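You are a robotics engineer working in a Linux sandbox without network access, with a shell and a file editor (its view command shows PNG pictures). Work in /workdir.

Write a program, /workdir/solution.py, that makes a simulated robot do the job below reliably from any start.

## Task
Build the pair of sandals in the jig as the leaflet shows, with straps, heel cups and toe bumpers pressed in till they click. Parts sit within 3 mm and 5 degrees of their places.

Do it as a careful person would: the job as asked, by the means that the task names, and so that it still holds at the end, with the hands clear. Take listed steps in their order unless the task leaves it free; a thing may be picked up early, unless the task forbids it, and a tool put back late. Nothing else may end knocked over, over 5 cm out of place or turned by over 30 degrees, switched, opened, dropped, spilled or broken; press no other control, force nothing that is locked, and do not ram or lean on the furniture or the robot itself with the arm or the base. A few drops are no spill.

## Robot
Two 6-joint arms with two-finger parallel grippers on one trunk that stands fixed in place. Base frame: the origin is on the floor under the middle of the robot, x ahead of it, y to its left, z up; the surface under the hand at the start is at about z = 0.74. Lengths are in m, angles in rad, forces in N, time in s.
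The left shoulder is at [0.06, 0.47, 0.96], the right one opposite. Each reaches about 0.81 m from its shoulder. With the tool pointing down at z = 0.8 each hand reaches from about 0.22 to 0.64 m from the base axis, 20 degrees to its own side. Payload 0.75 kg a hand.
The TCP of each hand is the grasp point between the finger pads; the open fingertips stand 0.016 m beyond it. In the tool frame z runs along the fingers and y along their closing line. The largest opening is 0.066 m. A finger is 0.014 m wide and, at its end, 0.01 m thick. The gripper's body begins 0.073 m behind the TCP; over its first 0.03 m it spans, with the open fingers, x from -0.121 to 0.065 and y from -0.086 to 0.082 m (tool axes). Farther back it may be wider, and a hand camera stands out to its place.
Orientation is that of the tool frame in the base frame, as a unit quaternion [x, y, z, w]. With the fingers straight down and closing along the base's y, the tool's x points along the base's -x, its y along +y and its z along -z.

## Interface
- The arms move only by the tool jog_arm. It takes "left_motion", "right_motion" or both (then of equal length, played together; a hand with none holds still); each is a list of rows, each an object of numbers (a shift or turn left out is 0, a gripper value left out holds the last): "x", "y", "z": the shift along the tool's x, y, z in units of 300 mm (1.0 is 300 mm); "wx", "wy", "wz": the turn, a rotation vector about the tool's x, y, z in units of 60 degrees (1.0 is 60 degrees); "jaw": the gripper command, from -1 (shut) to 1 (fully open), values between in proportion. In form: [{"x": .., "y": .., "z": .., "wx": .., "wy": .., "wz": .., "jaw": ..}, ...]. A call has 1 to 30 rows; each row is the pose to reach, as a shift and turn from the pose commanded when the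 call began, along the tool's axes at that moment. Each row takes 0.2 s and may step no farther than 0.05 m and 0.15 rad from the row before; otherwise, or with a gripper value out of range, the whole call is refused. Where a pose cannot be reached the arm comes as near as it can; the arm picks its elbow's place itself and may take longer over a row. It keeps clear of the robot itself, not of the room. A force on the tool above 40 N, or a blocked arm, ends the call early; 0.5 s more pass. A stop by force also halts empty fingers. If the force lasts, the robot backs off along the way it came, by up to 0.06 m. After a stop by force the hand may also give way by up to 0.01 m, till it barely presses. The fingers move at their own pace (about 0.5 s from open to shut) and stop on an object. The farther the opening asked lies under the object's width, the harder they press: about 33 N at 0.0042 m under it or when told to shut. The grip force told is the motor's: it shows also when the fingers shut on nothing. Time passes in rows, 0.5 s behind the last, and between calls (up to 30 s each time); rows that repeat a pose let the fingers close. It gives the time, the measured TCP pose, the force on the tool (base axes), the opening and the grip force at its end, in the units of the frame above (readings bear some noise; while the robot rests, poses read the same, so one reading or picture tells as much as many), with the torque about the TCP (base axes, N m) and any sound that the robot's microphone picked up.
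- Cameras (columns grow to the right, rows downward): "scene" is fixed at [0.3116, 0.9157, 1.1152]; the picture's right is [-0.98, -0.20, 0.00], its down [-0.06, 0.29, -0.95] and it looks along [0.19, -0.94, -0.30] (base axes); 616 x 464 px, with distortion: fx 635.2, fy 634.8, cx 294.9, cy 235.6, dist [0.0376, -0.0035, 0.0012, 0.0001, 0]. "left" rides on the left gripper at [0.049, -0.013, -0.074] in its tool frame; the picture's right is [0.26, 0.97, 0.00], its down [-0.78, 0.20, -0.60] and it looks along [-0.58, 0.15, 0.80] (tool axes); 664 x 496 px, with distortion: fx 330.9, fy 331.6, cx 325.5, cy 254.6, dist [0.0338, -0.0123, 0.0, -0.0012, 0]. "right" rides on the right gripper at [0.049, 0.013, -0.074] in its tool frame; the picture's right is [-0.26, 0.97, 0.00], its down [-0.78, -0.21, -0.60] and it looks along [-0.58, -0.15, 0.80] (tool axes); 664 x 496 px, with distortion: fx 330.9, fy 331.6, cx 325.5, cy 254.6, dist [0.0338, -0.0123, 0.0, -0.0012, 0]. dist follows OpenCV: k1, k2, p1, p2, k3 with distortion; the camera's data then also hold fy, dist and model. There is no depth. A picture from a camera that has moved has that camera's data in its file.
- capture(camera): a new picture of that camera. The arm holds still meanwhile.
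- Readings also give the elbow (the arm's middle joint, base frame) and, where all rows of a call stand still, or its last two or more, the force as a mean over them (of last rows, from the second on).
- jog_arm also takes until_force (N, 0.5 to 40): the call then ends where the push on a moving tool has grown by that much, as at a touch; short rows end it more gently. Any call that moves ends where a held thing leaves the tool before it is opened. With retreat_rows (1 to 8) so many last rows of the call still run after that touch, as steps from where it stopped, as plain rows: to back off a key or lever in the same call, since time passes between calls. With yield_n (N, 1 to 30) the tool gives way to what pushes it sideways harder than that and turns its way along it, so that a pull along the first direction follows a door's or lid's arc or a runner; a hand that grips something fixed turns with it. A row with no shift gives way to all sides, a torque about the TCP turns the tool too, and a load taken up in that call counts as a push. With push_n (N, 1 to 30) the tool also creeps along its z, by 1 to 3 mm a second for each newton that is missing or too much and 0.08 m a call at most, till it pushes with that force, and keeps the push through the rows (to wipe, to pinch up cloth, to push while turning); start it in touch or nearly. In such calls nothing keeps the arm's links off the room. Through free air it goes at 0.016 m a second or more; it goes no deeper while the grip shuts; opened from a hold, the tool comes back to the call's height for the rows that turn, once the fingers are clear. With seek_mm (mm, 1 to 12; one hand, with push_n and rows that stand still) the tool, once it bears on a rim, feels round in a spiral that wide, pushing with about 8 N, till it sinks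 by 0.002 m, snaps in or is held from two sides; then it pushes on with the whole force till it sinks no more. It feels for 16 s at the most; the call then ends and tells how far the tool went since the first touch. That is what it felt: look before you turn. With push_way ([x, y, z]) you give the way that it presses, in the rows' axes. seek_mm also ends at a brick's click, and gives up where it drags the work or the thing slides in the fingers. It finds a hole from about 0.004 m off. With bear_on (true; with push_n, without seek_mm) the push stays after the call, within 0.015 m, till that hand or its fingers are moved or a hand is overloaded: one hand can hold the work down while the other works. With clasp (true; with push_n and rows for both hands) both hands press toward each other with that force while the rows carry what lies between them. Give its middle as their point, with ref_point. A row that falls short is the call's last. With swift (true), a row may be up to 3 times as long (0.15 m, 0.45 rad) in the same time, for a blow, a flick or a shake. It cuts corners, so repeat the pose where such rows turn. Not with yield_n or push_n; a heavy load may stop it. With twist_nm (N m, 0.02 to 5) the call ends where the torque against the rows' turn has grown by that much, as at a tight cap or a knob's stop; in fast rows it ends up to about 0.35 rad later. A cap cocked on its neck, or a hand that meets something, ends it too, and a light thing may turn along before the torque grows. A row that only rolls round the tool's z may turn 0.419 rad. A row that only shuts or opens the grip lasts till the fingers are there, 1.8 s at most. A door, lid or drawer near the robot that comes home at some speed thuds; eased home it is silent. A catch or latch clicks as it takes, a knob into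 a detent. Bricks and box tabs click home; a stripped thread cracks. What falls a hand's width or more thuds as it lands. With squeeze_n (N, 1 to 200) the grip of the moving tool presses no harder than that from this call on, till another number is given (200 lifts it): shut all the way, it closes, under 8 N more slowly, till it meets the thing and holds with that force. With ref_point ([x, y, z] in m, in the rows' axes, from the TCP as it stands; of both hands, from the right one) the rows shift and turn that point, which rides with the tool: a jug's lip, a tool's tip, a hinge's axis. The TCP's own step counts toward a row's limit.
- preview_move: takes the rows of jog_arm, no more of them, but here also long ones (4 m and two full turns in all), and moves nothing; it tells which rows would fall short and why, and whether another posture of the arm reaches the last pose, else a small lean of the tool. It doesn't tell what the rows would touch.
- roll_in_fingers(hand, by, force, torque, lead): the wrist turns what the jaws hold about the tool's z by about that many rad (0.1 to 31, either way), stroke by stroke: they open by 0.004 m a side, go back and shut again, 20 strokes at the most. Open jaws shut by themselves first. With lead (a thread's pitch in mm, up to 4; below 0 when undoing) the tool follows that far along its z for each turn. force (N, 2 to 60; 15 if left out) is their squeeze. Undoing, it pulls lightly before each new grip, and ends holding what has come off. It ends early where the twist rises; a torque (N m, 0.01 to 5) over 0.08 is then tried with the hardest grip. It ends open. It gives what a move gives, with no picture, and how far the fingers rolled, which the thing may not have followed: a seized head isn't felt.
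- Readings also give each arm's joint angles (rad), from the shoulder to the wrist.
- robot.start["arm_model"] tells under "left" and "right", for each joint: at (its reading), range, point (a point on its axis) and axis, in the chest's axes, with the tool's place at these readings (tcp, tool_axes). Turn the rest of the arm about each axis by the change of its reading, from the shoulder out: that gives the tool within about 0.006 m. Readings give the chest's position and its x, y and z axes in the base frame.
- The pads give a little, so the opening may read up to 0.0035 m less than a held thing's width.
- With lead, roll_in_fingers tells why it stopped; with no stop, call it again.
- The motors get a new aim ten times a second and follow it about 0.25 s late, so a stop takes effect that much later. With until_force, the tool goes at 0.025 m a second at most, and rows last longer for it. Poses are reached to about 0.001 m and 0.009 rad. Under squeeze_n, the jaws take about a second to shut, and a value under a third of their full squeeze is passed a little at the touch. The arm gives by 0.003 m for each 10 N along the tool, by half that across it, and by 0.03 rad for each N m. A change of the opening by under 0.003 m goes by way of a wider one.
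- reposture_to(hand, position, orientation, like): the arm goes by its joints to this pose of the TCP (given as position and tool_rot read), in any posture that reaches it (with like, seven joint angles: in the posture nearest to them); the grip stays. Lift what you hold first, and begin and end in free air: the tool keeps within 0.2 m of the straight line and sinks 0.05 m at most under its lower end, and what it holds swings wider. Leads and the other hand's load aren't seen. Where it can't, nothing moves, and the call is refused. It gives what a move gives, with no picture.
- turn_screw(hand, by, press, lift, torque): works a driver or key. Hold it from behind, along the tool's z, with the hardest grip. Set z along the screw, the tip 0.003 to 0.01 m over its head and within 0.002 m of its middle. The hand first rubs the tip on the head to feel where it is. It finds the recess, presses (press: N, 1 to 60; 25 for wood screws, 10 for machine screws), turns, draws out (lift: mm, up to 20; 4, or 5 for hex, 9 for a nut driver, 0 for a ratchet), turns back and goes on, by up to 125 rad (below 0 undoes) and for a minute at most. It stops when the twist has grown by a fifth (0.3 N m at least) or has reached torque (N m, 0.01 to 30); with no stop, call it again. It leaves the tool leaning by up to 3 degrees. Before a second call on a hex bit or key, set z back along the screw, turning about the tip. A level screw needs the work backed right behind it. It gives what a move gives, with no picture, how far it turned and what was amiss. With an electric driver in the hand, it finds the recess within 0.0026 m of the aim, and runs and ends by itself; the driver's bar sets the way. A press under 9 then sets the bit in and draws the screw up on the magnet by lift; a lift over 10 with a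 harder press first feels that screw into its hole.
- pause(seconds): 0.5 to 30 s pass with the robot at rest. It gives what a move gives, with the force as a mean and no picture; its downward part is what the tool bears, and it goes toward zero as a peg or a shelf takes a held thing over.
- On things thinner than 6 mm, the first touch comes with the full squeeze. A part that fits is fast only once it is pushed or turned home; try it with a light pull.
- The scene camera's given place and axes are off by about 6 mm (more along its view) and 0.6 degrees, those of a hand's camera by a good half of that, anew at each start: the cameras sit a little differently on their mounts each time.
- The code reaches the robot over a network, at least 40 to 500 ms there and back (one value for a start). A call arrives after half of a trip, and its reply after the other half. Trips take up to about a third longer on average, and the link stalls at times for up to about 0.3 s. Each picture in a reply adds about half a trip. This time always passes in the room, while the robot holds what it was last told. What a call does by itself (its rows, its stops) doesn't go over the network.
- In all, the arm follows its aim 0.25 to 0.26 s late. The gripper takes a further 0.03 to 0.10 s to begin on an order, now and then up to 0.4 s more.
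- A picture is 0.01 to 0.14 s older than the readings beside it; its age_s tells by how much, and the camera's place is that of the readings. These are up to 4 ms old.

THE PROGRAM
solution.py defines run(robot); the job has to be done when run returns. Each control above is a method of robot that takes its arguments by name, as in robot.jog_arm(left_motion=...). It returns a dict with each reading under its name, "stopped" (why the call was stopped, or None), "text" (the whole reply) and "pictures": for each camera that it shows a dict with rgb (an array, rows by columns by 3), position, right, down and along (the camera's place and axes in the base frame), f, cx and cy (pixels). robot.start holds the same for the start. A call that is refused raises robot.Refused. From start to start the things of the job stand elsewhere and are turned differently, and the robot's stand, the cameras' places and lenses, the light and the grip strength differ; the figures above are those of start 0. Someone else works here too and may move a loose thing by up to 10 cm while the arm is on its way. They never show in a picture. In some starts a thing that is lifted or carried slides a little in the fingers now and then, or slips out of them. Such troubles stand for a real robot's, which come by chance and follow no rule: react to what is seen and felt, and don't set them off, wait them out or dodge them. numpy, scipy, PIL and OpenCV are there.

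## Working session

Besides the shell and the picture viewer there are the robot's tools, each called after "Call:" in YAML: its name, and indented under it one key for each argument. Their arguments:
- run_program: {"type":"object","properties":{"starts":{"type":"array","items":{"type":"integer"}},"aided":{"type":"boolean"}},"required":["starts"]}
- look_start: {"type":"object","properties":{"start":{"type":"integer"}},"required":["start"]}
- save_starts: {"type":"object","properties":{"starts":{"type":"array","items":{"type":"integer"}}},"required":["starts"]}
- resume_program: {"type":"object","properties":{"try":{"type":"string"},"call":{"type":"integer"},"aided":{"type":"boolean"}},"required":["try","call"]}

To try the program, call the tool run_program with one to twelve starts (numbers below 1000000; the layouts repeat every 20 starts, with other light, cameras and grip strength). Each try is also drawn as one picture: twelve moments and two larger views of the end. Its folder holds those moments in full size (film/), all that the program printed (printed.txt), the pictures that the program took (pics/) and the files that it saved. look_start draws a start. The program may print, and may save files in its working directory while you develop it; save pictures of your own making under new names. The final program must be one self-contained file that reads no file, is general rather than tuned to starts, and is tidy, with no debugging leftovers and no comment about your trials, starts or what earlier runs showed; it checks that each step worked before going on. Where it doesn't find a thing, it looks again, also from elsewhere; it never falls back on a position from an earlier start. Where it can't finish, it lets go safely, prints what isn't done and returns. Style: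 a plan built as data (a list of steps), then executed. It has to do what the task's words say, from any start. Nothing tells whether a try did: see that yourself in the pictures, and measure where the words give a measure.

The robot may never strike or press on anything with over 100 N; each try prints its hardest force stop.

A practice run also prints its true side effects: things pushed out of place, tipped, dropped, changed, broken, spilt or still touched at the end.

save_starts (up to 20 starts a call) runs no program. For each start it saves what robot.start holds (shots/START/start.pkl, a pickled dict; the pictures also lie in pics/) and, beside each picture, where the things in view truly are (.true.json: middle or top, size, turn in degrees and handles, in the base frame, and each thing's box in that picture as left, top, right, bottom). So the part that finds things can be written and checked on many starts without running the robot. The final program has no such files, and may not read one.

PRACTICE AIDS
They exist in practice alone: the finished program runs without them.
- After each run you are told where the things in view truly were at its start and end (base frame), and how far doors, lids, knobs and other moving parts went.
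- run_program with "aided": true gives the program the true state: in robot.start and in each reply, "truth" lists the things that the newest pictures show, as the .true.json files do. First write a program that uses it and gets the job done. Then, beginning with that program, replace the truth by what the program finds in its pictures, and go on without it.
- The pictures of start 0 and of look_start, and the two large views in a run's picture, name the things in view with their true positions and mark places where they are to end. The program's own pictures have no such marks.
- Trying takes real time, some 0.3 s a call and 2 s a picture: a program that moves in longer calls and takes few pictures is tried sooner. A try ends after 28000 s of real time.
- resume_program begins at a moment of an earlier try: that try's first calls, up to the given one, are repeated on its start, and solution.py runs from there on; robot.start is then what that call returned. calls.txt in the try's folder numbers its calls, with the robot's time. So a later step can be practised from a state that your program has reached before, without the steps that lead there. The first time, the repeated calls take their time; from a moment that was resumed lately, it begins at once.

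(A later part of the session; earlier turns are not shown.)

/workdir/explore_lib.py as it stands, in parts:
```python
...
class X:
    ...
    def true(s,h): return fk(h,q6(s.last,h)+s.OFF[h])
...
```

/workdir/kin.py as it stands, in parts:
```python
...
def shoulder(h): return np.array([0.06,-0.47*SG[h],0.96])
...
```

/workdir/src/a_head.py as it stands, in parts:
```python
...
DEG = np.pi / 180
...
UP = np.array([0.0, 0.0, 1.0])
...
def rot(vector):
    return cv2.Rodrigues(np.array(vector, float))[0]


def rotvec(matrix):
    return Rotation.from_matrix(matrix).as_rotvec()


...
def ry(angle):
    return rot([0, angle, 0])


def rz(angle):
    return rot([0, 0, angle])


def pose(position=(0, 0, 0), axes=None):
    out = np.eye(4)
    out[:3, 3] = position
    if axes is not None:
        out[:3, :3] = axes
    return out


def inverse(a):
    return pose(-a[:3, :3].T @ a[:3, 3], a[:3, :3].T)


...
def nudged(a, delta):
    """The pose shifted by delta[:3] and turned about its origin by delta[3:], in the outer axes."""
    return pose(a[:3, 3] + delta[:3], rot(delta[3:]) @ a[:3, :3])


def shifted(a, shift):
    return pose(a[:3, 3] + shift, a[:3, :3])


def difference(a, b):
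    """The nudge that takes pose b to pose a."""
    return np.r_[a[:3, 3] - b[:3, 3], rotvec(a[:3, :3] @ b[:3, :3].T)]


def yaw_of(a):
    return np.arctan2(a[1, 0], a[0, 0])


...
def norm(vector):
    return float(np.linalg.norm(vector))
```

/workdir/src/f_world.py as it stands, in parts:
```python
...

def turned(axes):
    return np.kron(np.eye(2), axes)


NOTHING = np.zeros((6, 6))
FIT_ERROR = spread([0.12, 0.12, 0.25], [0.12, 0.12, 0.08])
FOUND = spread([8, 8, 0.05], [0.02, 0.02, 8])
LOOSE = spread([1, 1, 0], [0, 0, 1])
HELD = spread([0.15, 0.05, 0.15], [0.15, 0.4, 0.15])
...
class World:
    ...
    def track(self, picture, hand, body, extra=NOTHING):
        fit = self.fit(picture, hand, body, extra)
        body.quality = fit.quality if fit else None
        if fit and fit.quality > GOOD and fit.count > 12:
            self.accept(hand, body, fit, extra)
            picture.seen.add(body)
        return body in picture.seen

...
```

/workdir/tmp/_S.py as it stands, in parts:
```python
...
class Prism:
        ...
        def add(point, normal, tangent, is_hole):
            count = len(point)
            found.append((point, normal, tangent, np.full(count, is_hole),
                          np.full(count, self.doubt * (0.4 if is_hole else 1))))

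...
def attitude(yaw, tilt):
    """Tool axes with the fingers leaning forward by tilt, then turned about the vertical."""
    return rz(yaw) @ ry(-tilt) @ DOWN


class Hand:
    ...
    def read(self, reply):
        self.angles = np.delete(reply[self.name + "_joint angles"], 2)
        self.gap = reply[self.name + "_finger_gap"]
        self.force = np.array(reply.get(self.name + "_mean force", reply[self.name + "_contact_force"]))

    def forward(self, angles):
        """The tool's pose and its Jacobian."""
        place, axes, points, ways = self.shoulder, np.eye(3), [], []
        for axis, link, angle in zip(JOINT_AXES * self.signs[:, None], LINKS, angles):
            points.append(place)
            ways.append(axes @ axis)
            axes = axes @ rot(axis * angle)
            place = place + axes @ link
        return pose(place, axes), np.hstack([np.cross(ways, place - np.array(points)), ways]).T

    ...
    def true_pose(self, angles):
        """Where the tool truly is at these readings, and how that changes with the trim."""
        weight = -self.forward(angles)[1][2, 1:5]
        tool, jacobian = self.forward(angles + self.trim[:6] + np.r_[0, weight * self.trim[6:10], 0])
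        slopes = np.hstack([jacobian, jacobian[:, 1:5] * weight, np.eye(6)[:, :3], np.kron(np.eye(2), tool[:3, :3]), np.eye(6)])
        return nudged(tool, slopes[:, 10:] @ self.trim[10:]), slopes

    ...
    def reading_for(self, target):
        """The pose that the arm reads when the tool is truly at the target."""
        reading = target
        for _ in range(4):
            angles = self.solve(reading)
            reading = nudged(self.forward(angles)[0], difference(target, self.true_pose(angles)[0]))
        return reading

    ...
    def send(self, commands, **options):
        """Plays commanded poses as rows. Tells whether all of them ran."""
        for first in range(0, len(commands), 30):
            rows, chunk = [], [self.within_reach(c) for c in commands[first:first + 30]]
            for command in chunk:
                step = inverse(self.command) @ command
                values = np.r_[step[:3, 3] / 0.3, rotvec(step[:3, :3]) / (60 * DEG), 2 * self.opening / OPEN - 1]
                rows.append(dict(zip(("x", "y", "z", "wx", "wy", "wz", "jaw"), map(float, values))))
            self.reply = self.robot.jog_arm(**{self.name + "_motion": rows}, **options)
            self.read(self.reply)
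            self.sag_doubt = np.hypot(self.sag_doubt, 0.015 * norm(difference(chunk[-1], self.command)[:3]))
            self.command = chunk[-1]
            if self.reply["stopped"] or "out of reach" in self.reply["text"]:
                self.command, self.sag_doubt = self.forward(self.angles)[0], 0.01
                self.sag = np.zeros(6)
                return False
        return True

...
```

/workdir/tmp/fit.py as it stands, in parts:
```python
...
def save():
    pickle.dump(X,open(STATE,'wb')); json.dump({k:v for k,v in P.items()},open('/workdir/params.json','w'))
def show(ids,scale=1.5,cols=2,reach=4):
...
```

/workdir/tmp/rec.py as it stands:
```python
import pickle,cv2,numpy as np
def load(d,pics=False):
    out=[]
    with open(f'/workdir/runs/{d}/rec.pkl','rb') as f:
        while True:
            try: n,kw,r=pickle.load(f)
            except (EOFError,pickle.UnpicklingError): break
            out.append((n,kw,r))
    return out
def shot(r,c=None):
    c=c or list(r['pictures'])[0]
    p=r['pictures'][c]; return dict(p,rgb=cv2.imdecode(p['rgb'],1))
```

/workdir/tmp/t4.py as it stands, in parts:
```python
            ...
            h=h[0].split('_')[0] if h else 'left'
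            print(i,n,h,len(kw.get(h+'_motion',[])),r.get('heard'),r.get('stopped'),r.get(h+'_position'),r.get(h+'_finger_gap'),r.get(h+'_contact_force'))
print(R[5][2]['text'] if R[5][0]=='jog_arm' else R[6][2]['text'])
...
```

View /workdir/runs/007_start0/film.png

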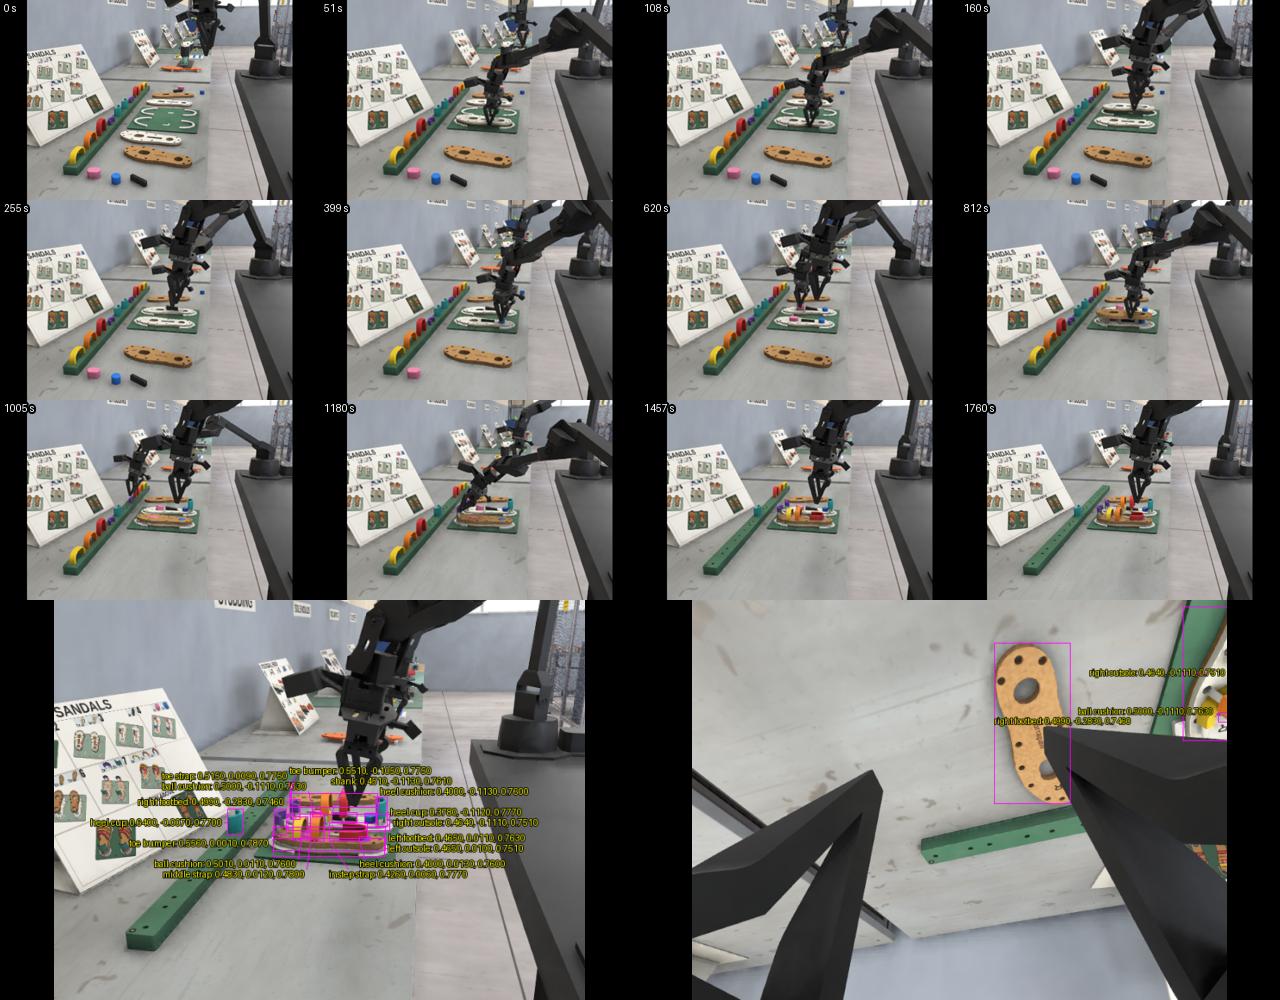

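```bash
cd /workdir; export OMP_NUM_THREADS=1; python - <<'E'
import json,glob,pickle,numpy as np,cv2
names=set()
for s in range(20):
    for f in glob.glob(f'shots/{s}/pics/*scene*.true.json'):
        T=json.load(open(f))['things']
        for t in T: names.add(t['name'])
        print(s,[(t['name'][:9],np.round(t['centre'][:2],3).tolist(),t.get('yaw')) for t in T if 'sole' in t['name'] or 'bed' in t['name'] or 'leaf' in t['name'] or 'jig' in t['name']])
print(names)
st=pickle.load(open('shots/0/start.pkl','rb')); print(st['arm_model']['left'])
ims=[cv2.resize(cv2.imread(f'shots/{s}/pics/000_scene.png'),None,fx=.65,fy=.65,interpolation=cv2.INTER_AREA) for s in range(12)]
cv2.imwrite('tmp/m1.png',np.vstack([np.hstack(ims[i:i+4]) for i in (0,4,8)]))
E
```

```text
0 [('left outs', [0.487, 0.14], -4.0), ('left foot', [0.445, 0.25], -10.0), ('right out', [0.482, -0.233], -4.0), ('right foo', [0.48, -0.358], 10.0)]
1 [('left outs', [0.469, 0.135], 1.0), ('left foot', [0.428, 0.257], 8.0), ('right out', [0.451, -0.249], 2.0), ('right foo', [0.438, -0.359], 10.0)]
2 [('left outs', [0.439, 0.132], -3.0), ('left foot', [0.439, 0.242], 9.0), ('right out', [0.46, -0.241], -2.0), ('right foo', [0.455, -0.344], -2.0)]
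3 [('left outs', [0.492, 0.15], -1.0), ('left foot', [0.443, 0.256], 0.0), ('right out', [0.437, -0.227], 0.0), ('right foo', [0.434, -0.37], -3.0)]
4 [('left outs', [0.489, 0.149], 4.0), ('left foot', [0.496, 0.268], -5.0), ('right out', [0.507, -0.221], 0.0), ('right foo', [0.437, -0.356], -12.0)]
5 [('left outs', [0.505, 0.134], 5.0), ('left foot', [0.428, 0.262], -4.0), ('right out', [0.475, -0.237], 7.0), ('right foo', [0.449, -0.364], -1.0)]
6 [('left outs', [0.429, 0.13], -1.0), ('left foot', [0.458, 0.257], -10.0), ('right out', [0.458, -0.247], 6.0), ('right foo', [0.459, -0.367], 1.0)]
7 [('left outs', [0.469, 0.154], 2.0), ('left foot', [0.444, 0.272], -2.0), ('right out', [0.5, -0.239], 8.0), ('right foo', [0.426, -0.35], 3.0)]
8 [('left outs', [0.478, 0.139], 5.0), ('left foot', [0.453, 0.261], -9.0), ('right out', [0.442, -0.24], 10.0), ('right foo', [0.437, -0.37], -2.0)]
9 [('left outs', [0.46, 0.138], 0.0), ('left foot', [0.492, 0.268], -4.0), ('right out', [0.461, -0.247], 6.0), ('right foo', [0.436, -0.361], 0.0)]
10 [('left outs', [0.511, 0.129], 3.0), ('left foot', [0.48, 0.259], 7.0), ('right out', [0.433, -0.226], -4.0), ('right foo', [0.451, -0.369], 2.0)]
11 [('left outs', [0.423, 0.144], -1.0), ('left foot', [0.442, 0.237], -1.0), ('right out', [0.502, -0.23], 8.0), ('right foo', [0.444, -0.375], -1.0)]
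12 [('left outs', [0.478, 0.139], 1.0), ('left foot', [0.478, 0.243], 2.0), ('right out', [0.454, -0.242], -6.0), ('right foo', [0.486, -0.355], -5.0)]
13 [('left outs', [0.494, 0.12], 0.0), ('left foot', [0.479, 0.258], -8.0), ('right out', [0.491, -0.242], 8.0), ('right foo', [0.454, -0.353], 5.0)]
14 [('left outs', [0.471, 0.141], -1.0), ('left foot', [0.46, 0.255], 6.0), ('right out', [0.489, -0.232], -5.0), ('right foo', [0.477, -0.334], -2.0)]
15 [('left outs', [0.481, 0.135], -7.0), ('left foot', [0.501, 0.25], 0.0), ('right out', [0.492, -0.249], 6.0), ('right foo', [0.501, -0.368], 1.0)]
16 [('left outs', [0.48, 0.133], -4.0), ('left foot', [0.429, 0.255], 6.0), ('right out', [0.441, -0.227], 3.0), ('right foo', [0.434, -0.363], 2.0)]
17 [('left outs', [0.461, 0.141], 0.0), ('left foot', [0.445, 0.269], 0.0), ('right out', [0.441, -0.221], -2.0), ('right foo', [0.44, -0.323], 5.0)]
18 [('left outs', [0.493, 0.152], -3.0), ('left foot', [0.488, 0.265], 4.0), ('right out', [0.453, -0.256], 1.0), ('right foo', [0.428, -0.363], -4.0)]
19 [('left outs', [0.496, 0.141], 1.0), ('left foot', [0.487, 0.256], -4.0), ('right out', [0.427, -0.256], 1.0), ('right foo', [0.461, -0.358], 3.0)]
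{'toe strap', 'heel cup', 'left outsole', 'middle strap', 'right footbed', 'instep strap', 'right outsole', 'ball cushion', 'left footbed', 'heel cushion', 'shank', 'toe bumper'}Traceback (most recent call last):
  File "<stdin>", line 9, in <module>
KeyError: 'arm_model'
```

View /workdir/tmp/m1.png

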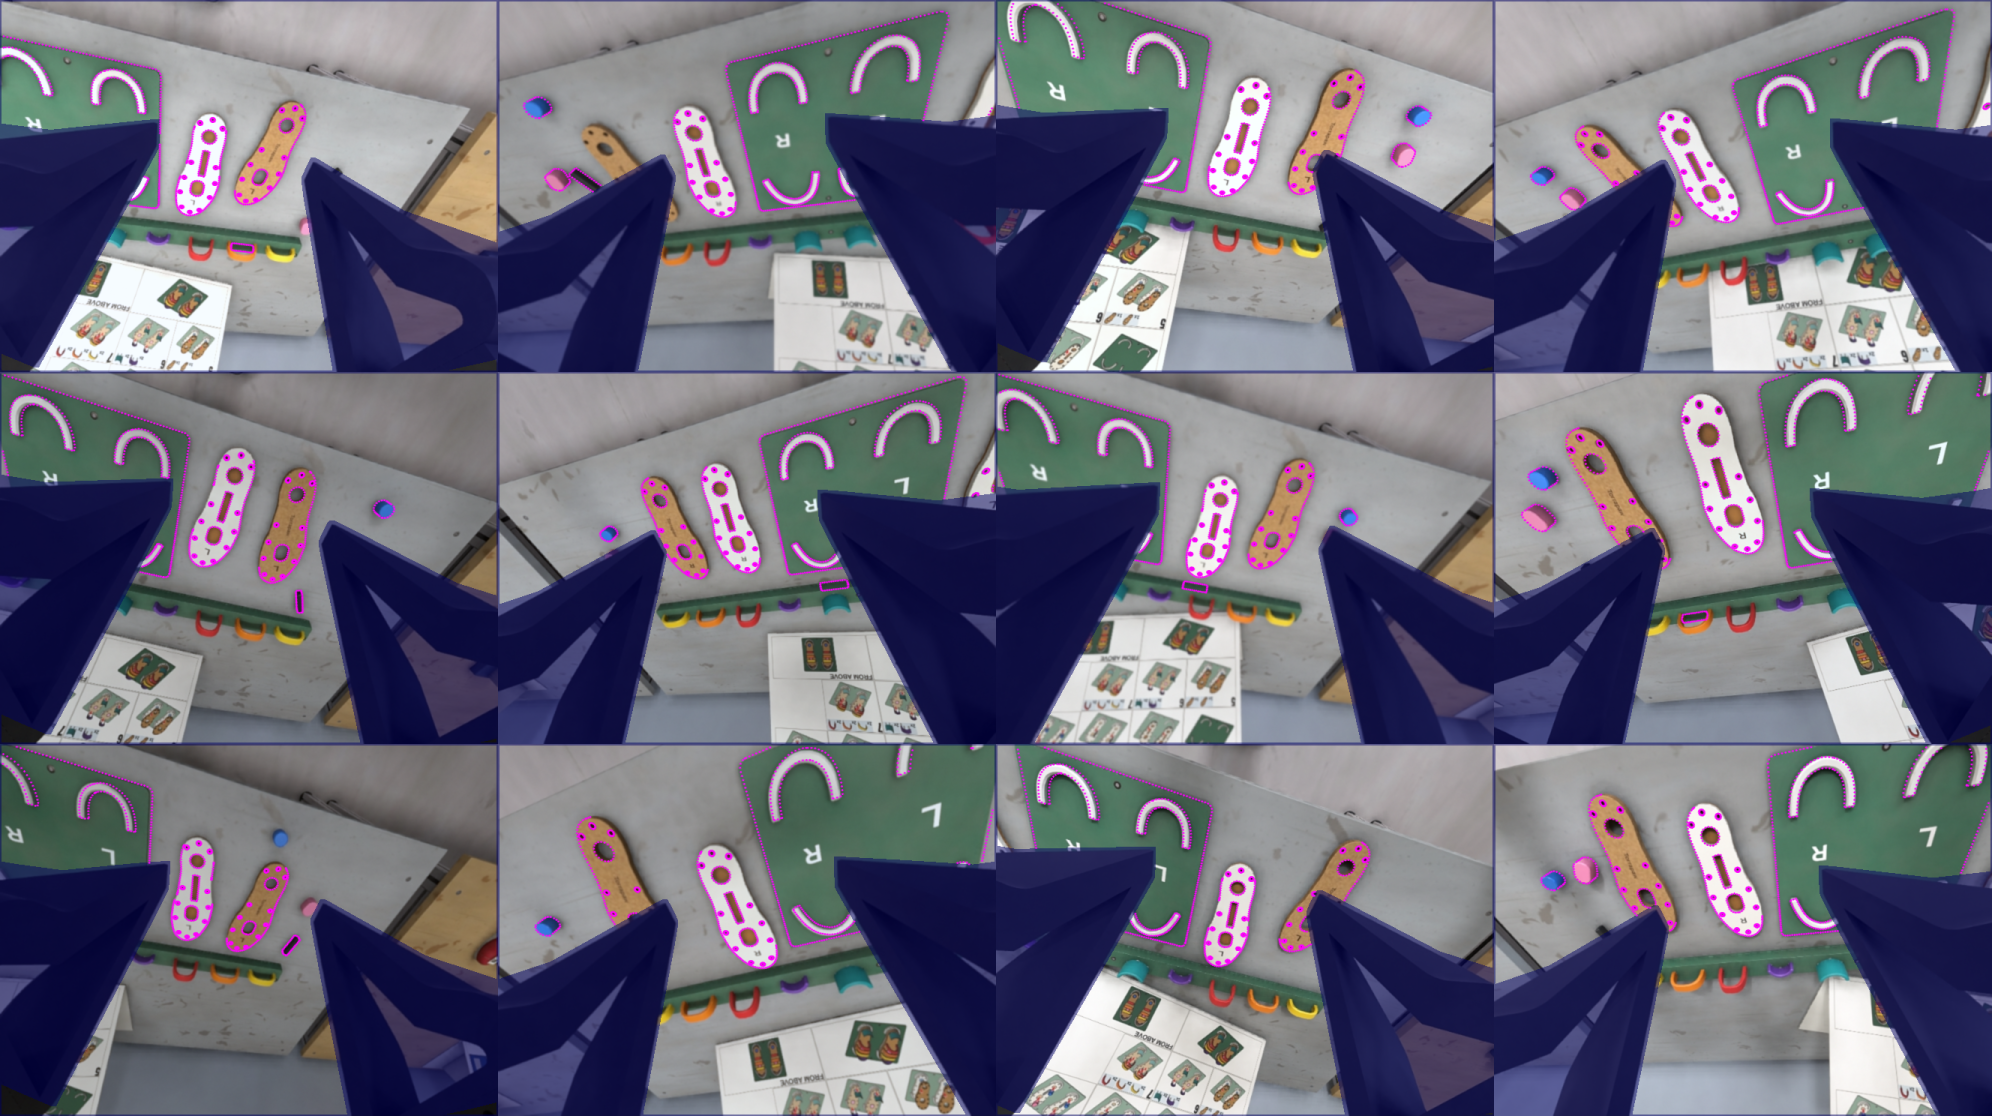

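```bash
cd /workdir; export OMP_NUM_THREADS=1; python - <<'E'
import sys; sys.path[:0]=['/workdir/tmp','/workdir']
import rec,json,glob,pickle,numpy as np,cv2
R=rec.load('009_start1'); print(R[0][2]['arm_model']['left'])
ims=[cv2.resize(cv2.imread(f'shots/{s}/pics/000_scene.png'),None,fx=.65,fy=.65,interpolation=cv2.INTER_AREA) for s in range(12)]
cv2.imwrite('tmp/m1.png',np.vstack([np.hstack(ims[i:i+4]) for i in (0,4,8)]))
c=json.load(open('start0/pics/000_scene.json')); print(c)
P=np.array(c['position']); M=np.array([c['right'],c['down'],c['along']])
def ray(u,v): return np.array([(u-c['cx'])/c['f'],(v-c['cy'])/c['f'],1])@M
for u,v in ((205,238),(25,352)):
    r=ray(u,v); p=P+r*(0.74-P[2])/r[2]; print(p)
    if u==205: y=p[1]
r=ray(113,101); print(P+r*(y-P[1])/r[1])
E
```

```text
{'at': [0.91804, 0.35291, 0.0, 1.25542, 0.00244, 1.55701, 0.91211], 'range': [[-3.05433, 3.05433], [-1.81514, 1.22173], [0.0, 0.0], [0.03491, 3.10669], [-3.05433, 3.05433], [-1.8326, 2.19911], [-3.05433, 3.05433]], 'point': [[0.06, 0.47, -0.048], [0.06, 0.47, 0.0], [0.06, 0.47, 0.0], [0.1569, 0.3432, 0.2609], [0.2783, 0.1845, 0.2534], [0.339, 0.1051, 0.2497], [0.3373, 0.1069, 0.145]], 'axis': [[0.0, 0.0, -1.0], [0.7944, 0.6074, 0.0], [0.0, 0.0, 0.0], [0.7944, 0.6074, 0.0], [-0.607, 0.7938, 0.0375], [0.7943, 0.6075, -0.0025], [0.0164, -0.0173, 0.9997]], 'slides': [False, False, False, False, False, False, False], 'tcp': [0.3358, 0.1086, 0.05], 'tool_axes': [[-0.9999, 0.005, 0.0157], [0.0052, 0.9998, 0.0173], [-0.0156, 0.0173, -0.9997]]}
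{'position': [0.3116, 0.9157, 1.1152], 'right': [-0.9803, -0.1976, 0.0], 'down': [-0.0592, 0.2936, -0.9541], 'along': [0.1886, -0.9353, -0.2995], 'f': 635.2, 'cx': 294.9, 'cy': 235.6, 'fy': 634.8, 'dist': [0.0376, -0.0035, 0.0012, 0.0001, 0], 'model': 'radial', 'age_s': 0.059}
[ 0.71652523 -0.2060745   0.74      ]
[0.78167873 0.28485109 0.74      ]
[ 0.88608488 -0.2060745   0.99916973]
```

View /workdir/tmp/m1.png

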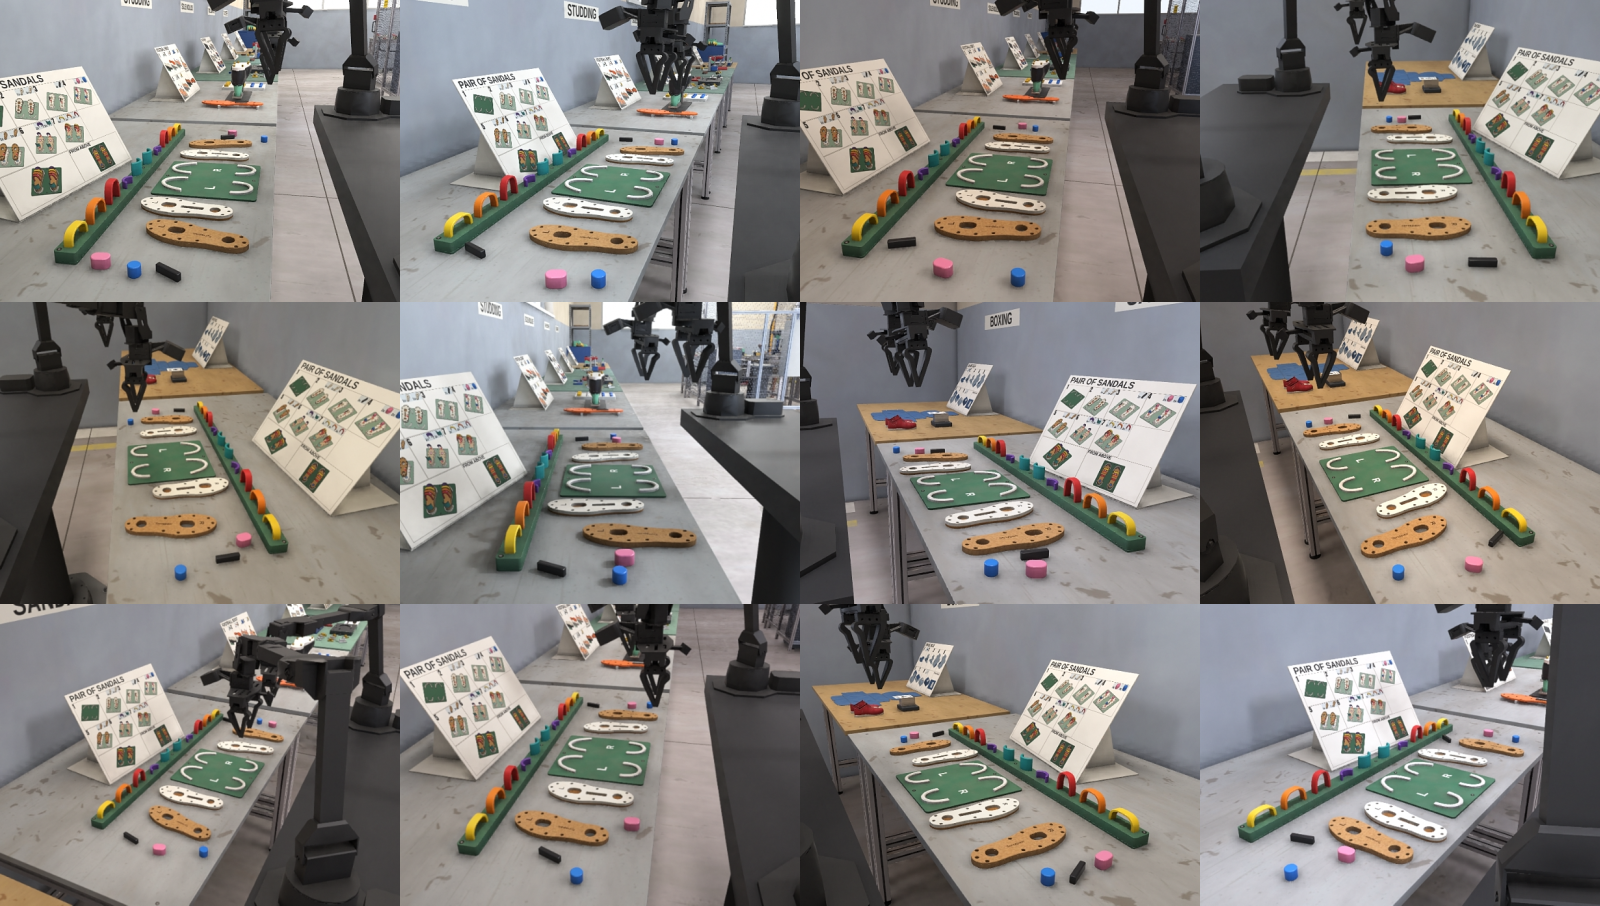

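```bash
cd /workdir; cp -r src tmp/src_v1; cat > src/e_arm.py <<'E'
# ---------------------------------------------------------------- the arms

DOWN = np.diag([-1.0, 1, -1])
JOINT_AXES = np.eye(3)[[2, 1, 1, 2, 1, 2]]
LINKS = np.array([[0, 0, 0], [0.06, 0, 0.3], [0, 0, 0.3], [0, 0, 0], [0, 0, 0.1997], [0, 0, 0]])
RANGES = np.array([[-3.04, -1.8, 0.3, -3.04, 0.02, -3.04], [3.04, 1.219, 3.09, 3.04, 2.19, 3.04]])
REACH = 0.605
OPEN = 0.066
MOUNTS = {"left": pose([0.049, -0.0125, -0.074], rot(np.array([-31.19, -24.01, 72.36]) * DEG)),
          "right": pose([0.049, 0.0125, -0.074], rot(np.array([-25.68, -33.41, 100.85]) * DEG))}
STIFFNESS = np.array([70.0, 250, 230, 100, 100, 14])

# The trim takes readings to true poses: joint offsets, bending under weight, shifts of base and tool, and a
# remainder that wanders as the arm moves.
TRIM_DOUBT = np.r_[[0.035] * 3, [0.05] * 3, [0.02] * 4, [0.005] * 3, [0.001] * 3, [0.005] * 3, [0.0006] * 3, [0.002] * 3]
WANDER = slice(19, 25)

# The lag takes commands to readings: a bias and a friction band for each joint, sag under weight, and a shift of
# the controller's aim.
LAG = np.r_[[0] * 6, 0.005, 0.013, 0.0095, 0.0025, 0.003, 0.0065, 0.04, 0.013, 0.05, 0.07, [0] * 3]
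LAG_DOUBT = np.r_[[0.004] * 6, 0.002, 0.004, 0.003, 0.001, 0.001, 0.002, 0.015, 0.015, 0.04, 0.04, [0.002] * 3]
BIAS, AIM = slice(0, 6), slice(16, 19)


class Trouble(Exception):
    """A move or a look did not work out."""


def attitude(yaw, tilt):
    """Tool axes with the fingers leaning forward by tilt, then turned about the vertical."""
    return rz(yaw) @ ry(-tilt) @ DOWN


class Hand:
    """One arm: its readings, its kinematics, and moves to true poses that allow for sag and friction."""

    def __init__(self, robot, name):
        self.robot, self.name = robot, name
        self.side = 1 if name == "left" else -1
        self.signs = np.where(JOINT_AXES[:, 2] > 0, -self.side, 1)
        self.shoulder = np.array([0.06, 0.47 * self.side, 0.96])
        self.mount, self.trim, self.slot = MOUNTS[name], np.zeros(len(TRIM_DOUBT)), None
        self.gains, self.looked_from, self.load = None, None, None
        self.sounds = []
        self.read(robot.start)
        self.command, self.opening = self.forward(self.angles)[0], OPEN
        self.lag, self.lag_covariance = LAG.copy(), np.diag(LAG_DOUBT ** 2)
        self.ways, self.run = np.ones(6), np.zeros(6)

    def read(self, reply):
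        self.angles = np.delete(reply[self.name + "_joint angles"], 2)
        self.gap = reply[self.name + "_finger_gap"]
        self.sounds += [sound for sound in str(reply.get("heard")).replace(",", " ").split() if sound in ("snap", "pop")]

    def forward(self, angles):
        """The tool's pose and its Jacobian."""
        place, axes, points, ways = self.shoulder, np.eye(3), [], []
        for axis, link, angle in zip(JOINT_AXES * self.signs[:, None], LINKS, angles):
            points.append(place)
            ways.append(axes @ axis)
            axes = axes @ rot(axis * angle)
            place = place + axes @ link
        return pose(place, axes), np.hstack([np.cross(ways, place - np.array(points)), ways]).T

    def wrist(self, tool):
        return tool[:3, 3] - tool[:3, 2] * LINKS[4, 2] - self.shoulder

    def solve(self, tool):
        wrist = self.wrist(tool)
        upper, lower, crank = norm(LINKS[1]), LINKS[2, 2], np.arctan2(LINKS[1, 0], LINKS[1, 2])
        bend = np.arccos(np.clip((min(norm(wrist), REACH) ** 2 - upper ** 2 - lower ** 2) / (2 * upper * lower), -1, 1))
        waist = np.arctan2(wrist[1], wrist[0])
        lean = np.arctan2(norm(wrist[:2]), wrist[2]) - np.arctan2(lower * np.sin(bend), upper + lower * np.cos(bend))
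        rest = (rz(waist) @ ry(lean + bend)).T @ tool[:3, :3]
        return self.signs * [waist, lean - crank, bend + crank, np.arctan2(rest[1, 2], rest[0, 2]),
                             np.arccos(np.clip(rest[2, 2], -1, 1)), np.arctan2(rest[2, 1], -rest[2, 0])]

    def true_pose(self, angles):
        """Where the tool truly is at these readings, and how that changes with the trim."""
        weight = -self.forward(angles)[1][2, 1:5]
        tool, jacobian = self.forward(angles + self.trim[:6] + np.r_[0, weight * self.trim[6:10], 0])
        slopes = np.hstack([jacobian, jacobian[:, 1:5] * weight, np.eye(6)[:, :3], turned(tool[:3, :3]), np.eye(6)])
        return nudged(tool, slopes[:, 10:] @ self.trim[10:]), slopes

    @property
    def tool(self):
        return self.true_pose(self.angles)[0]

    @property
    def camera(self):
        return self.tool @ self.mount

    def reading_for(self, target, rounds=4):
        """The pose that the arm reads when the tool is truly at the target."""
        reading = target
        for _ in range(rounds):
            angles = self.solve(reading)
            reading = nudged(self.forward(angles)[0], difference(target, self.true_pose(angles)[0]))
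        return reading

    def strain(self, target, reserve=0.0):
        """How far (rad) a true pose lies beyond the arm's easy range, with a reserve for the shoulder."""
        reading = self.reading_for(target, 2)
        angles, margins = self.solve(reading), np.array([0.1, reserve, 0.1, 0.15, 0.1, 0.15])
        beyond = np.maximum(RANGES[0] + margins - angles, angles + margins - RANGES[1])
        return max(0, beyond.max()) + 10 * max(0, norm(self.wrist(reading)) - REACH)

    def lag_slopes(self, angles):
        weight = -self.forward(angles)[1][2, 1:5]
        return np.hstack([np.eye(6), -np.diag(self.ways), np.eye(6)[:, 1:5] * weight])

    def command_for(self, angles, push):
        """The command that draws the joints to these readings, there to bear down with push (N)."""
        aim = angles - self.lag_slopes(angles) @ self.lag[:AIM.start] - push * self.forward(angles)[1][2] / STIFFNESS
        command = shifted(self.forward(np.clip(aim, *RANGES))[0], -self.lag[AIM])
        return self.forward(np.clip(self.solve(command), *RANGES))[0]

    def doubt_lag(self, bias, aim):
        self.lag_covariance[BIAS, BIAS] += bias ** 2 * np.eye(6)
        self.lag_covariance[AIM, AIM] += aim ** 2 * np.eye(3)

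    def learn_lag(self):
        """Learns from the joints that ran freely at the end of a move."""
        aim, ran = self.solve(shifted(self.command, self.lag[AIM])), self.run > 0.0025
        slopes = np.hstack([self.lag_slopes(self.angles), np.linalg.pinv(self.forward(aim)[1])[:, :3]])[ran]
        miss = (self.angles - aim)[ran] - slopes[:, :AIM.start] @ self.lag[:AIM.start]
        noise = 0.0004 ** 2 * np.eye(len(miss))
        surprise = miss @ np.linalg.solve(slopes @ self.lag_covariance @ slopes.T + noise, miss) > 30
        self.doubt_lag(0.001 * surprise, 0.004 * surprise)
        gain = self.lag_covariance @ slopes.T @ np.linalg.inv(slopes @ self.lag_covariance @ slopes.T + noise)
        self.lag += gain @ miss
        self.lag_covariance -= gain @ slopes @ self.lag_covariance
        self.doubt_lag(0.001 * surprise, 0.002 * surprise)

    def send(self, commands):
        """Plays commanded poses as rows. Tells whether all of them ran."""
        rows, last = [], self.command
        for command in commands:
            delta = difference(command, last)
            count = int(max(norm(delta[:3]) / 0.045, norm(delta[3:]) / 0.135)) + 1
            rows += [nudged(last, delta * (k + 1) / count) for k in range(count)]
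            last = command
        for first in range(0, len(rows), 30):
            steps = [inverse(self.command) @ row for row in rows[first:first + 30]]
            values = [np.r_[s[:3, 3] / 0.3, rotvec(s[:3, :3]) / (60 * DEG), 2 * self.opening / OPEN - 1] for s in steps]
            motion = [dict(zip(("x", "y", "z", "wx", "wy", "wz", "jaw"), map(float, row))) for row in values]
            reply = self.robot.jog_arm(**{self.name + "_motion": motion})
            self.read(reply)
            self.command = self.command @ steps[-1]
            if reply["stopped"] or "out of reach" in reply["text"]:
                self.command = self.forward(self.angles)[0]
                self.doubt_lag(0.002, 0.002)
                return False
        return True

    def follow(self, track, push=None):
        """Takes the joints through a list of readings. With a push (N), the tool may end in touch."""
        commands, before = [], self.angles
        for angles in track:
            turning = (angles - before) * self.ways < -0.0005
            self.ways = np.where(turning, -self.ways, self.ways)
            onward = np.maximum((angles - before) * self.ways, 0)
            self.run, before = np.where(turning, 0, self.run) + onward, before + onward * self.ways
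            commands.append(self.command_for(angles, push or 0.0))
        self.doubt_lag(0.0008 + 0.012 * abs(track[-1] - self.angles).max(), 0.0001)
        done = self.send(commands)
        if done and push is None:
            self.learn_lag()
        else:
            self.run = np.zeros(6)
        return done

    def track_to(self, reading, step):
        """Readings along the straight way to a pose, in steps that shorten toward its end."""
        delta = difference(self.forward(self.angles)[0], reading)
        length, remaining = max(norm(delta[:3]), 0.27 * norm(delta[3:]), 1e-6), [0.0]
        while remaining[-1] < length:
            remaining.append(remaining[-1] + min(step, 0.003 + 1.5 * remaining[-1]))
        return [self.solve(nudged(reading, delta * left / length)) for left in remaining[-2::-1]]

    def move(self, target, step=0.032, push=None):
        return self.follow(self.track_to(self.reading_for(target), step), push)

    def approach(self, target):
        """Goes to a true pose so that each joint ends running the way it will run when the tool goes on down."""
        reading = self.reading_for(target)
        goal = self.solve(reading)
        descent = goal - self.solve(shifted(reading, UP * 0.004))
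        before = goal - np.where(descent < 0, -1, 1) * np.clip(abs(descent), 0.004, 0.012)
        return self.follow(self.track_to(self.forward(before)[0], 0.02) + [before, (before + 2 * goal) / 3, goal])

    def set_fingers(self, opening):
        self.opening = min(opening, OPEN)
        self.send([self.command] * 3)

    def start_from(self, target):
        """Goes to a pose by the joints, so that the commanded pose is known exactly."""
        self.read(self.robot.reposture_to(hand=self.name, position=target[:3, 3].tolist(),
                                          orientation=Rotation.from_matrix(target[:3, :3]).as_quat().tolist()))
        self.command = target


E
python - <<'E'
import re,json
p='/workdir/src/f_world.py'; s=open(p).read()
s=s.replace('''def turned(axes):
    return np.kron(np.eye(2), axes)


''','')
open(p,'w').write(s)
p='/workdir/src/a_head.py'; s=open(p).read()
s=s.replace('''def yaw_of(a):''','''def turned(axes):
    """Takes a nudge into other axes."""
    out = np.zeros((6, 6))
    out[:3, :3] = out[3:, 3:] = axes
    return out


def yaw_of(a):''')
open(p,'w').write(s)
P=json.load(open('/workdir/params.json')); P['tread']=5.0; json.dump(P,open('/workdir/params.json','w'))
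E
python - <<'E'
import sys; sys.path[:0]=['/workdir/tmp','/workdir']
import rec,cv2,numpy as np
R=rec.load('007_start0')
print([ (i,R[i][2].get('heard')) for i in (550,708,712)], R[708][2]['text'][:300])
ims=[rec.shot(R[i][2])['rgb'][...,::-1] for i in range(370,384) if R[i][0]=='capture']
print([i for i in range(370,384) if R[i][0]=='capture'])
for i in range(360,384):
    t=[t for t in R[i][2].get('truth',{}).get('things',[]) if t['name']=='right footbed'] if isinstance(R[i][2].get('truth'),dict) else [t for t in R[i][2].get('truth',[]) if t['name']=='right footbed']
    print(i,R[i][0],R[i][2].get('right_position'),t and t[0]['centre'])
E
```

```text
[(550, 'snap'), (708, 'snap'), (712, 'pop')] time: 1286.7
left_position: [0.5047, -0.0003, 0.793]
left_tool_rot: [-0.019, 0.967, -0.024, 0.254]
left_contact_force: [-0.4, -0.7, 5.9]
left_torque: [0.06, -0.09, 0.17]
left_finger_gap: 0.059
left_finger_force: 33.4
left_joint angles: [0.929, 1.07, 0.0, 0.789, -0.464, 0.979, 1.171]
left_elbow: [0.2
[372, 376, 381]
360 jog_arm [0.5031, -0.1114, 0.7847] [0.493, -0.294, 0.746]
361 capture None [0.493, -0.294, 0.746]
362 jog_arm [0.4997, -0.112, 0.7884] [0.493, -0.294, 0.746]
363 capture None [0.493, -0.294, 0.746]
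364 jog_arm [0.5007, -0.113, 0.7893] [0.493, -0.294, 0.746]
365 capture None [0.493, -0.294, 0.746]
366 jog_arm [0.5024, -0.1114, 0.7873] [0.493, -0.294, 0.746]
367 capture None [0.493, -0.294, 0.746]
368 jog_arm [0.5027, -0.1108, 0.7846] [0.493, -0.294, 0.746]
369 capture None [0.493, -0.294, 0.746]
370 jog_arm [0.5028, -0.1111, 0.7821] [0.493, -0.294, 0.746]
371 jog_arm [0.5012, -0.1124, 0.8046] [0.493, -0.294, 0.746]
372 capture None [0.493, -0.294, 0.746]
373 jog_arm [0.4981, -0.1149, 0.8093] [0.493, -0.294, 0.746]
374 jog_arm [0.4562, -0.3638, 0.8189] [0.493, -0.294, 0.746]
375 jog_arm [0.4563, -0.3672, 0.798] [0.493, -0.294, 0.746]
376 capture None [0.493, -0.294, 0.746]
377 jog_arm [0.4729, -0.3051, 0.7687] [0.501, -0.28, 0.746]
378 jog_arm [0.4732, -0.3049, 0.7684] [0.501, -0.279, 0.746]
379 jog_arm [0.4733, -0.3048, 0.7683] [0.501, -0.279, 0.746]
380 jog_arm [0.4743, -0.3051, 0.7696] [0.505, -0.28, 0.746]
381 capture None [0.505, -0.28, 0.746]
382 jog_arm [0.4634, -0.3094, 0.7998] [0.499, -0.283, 0.746]
383 jog_arm [0.429, -0.1305, 0.8118] [0.499, -0.283, 0.746]
```

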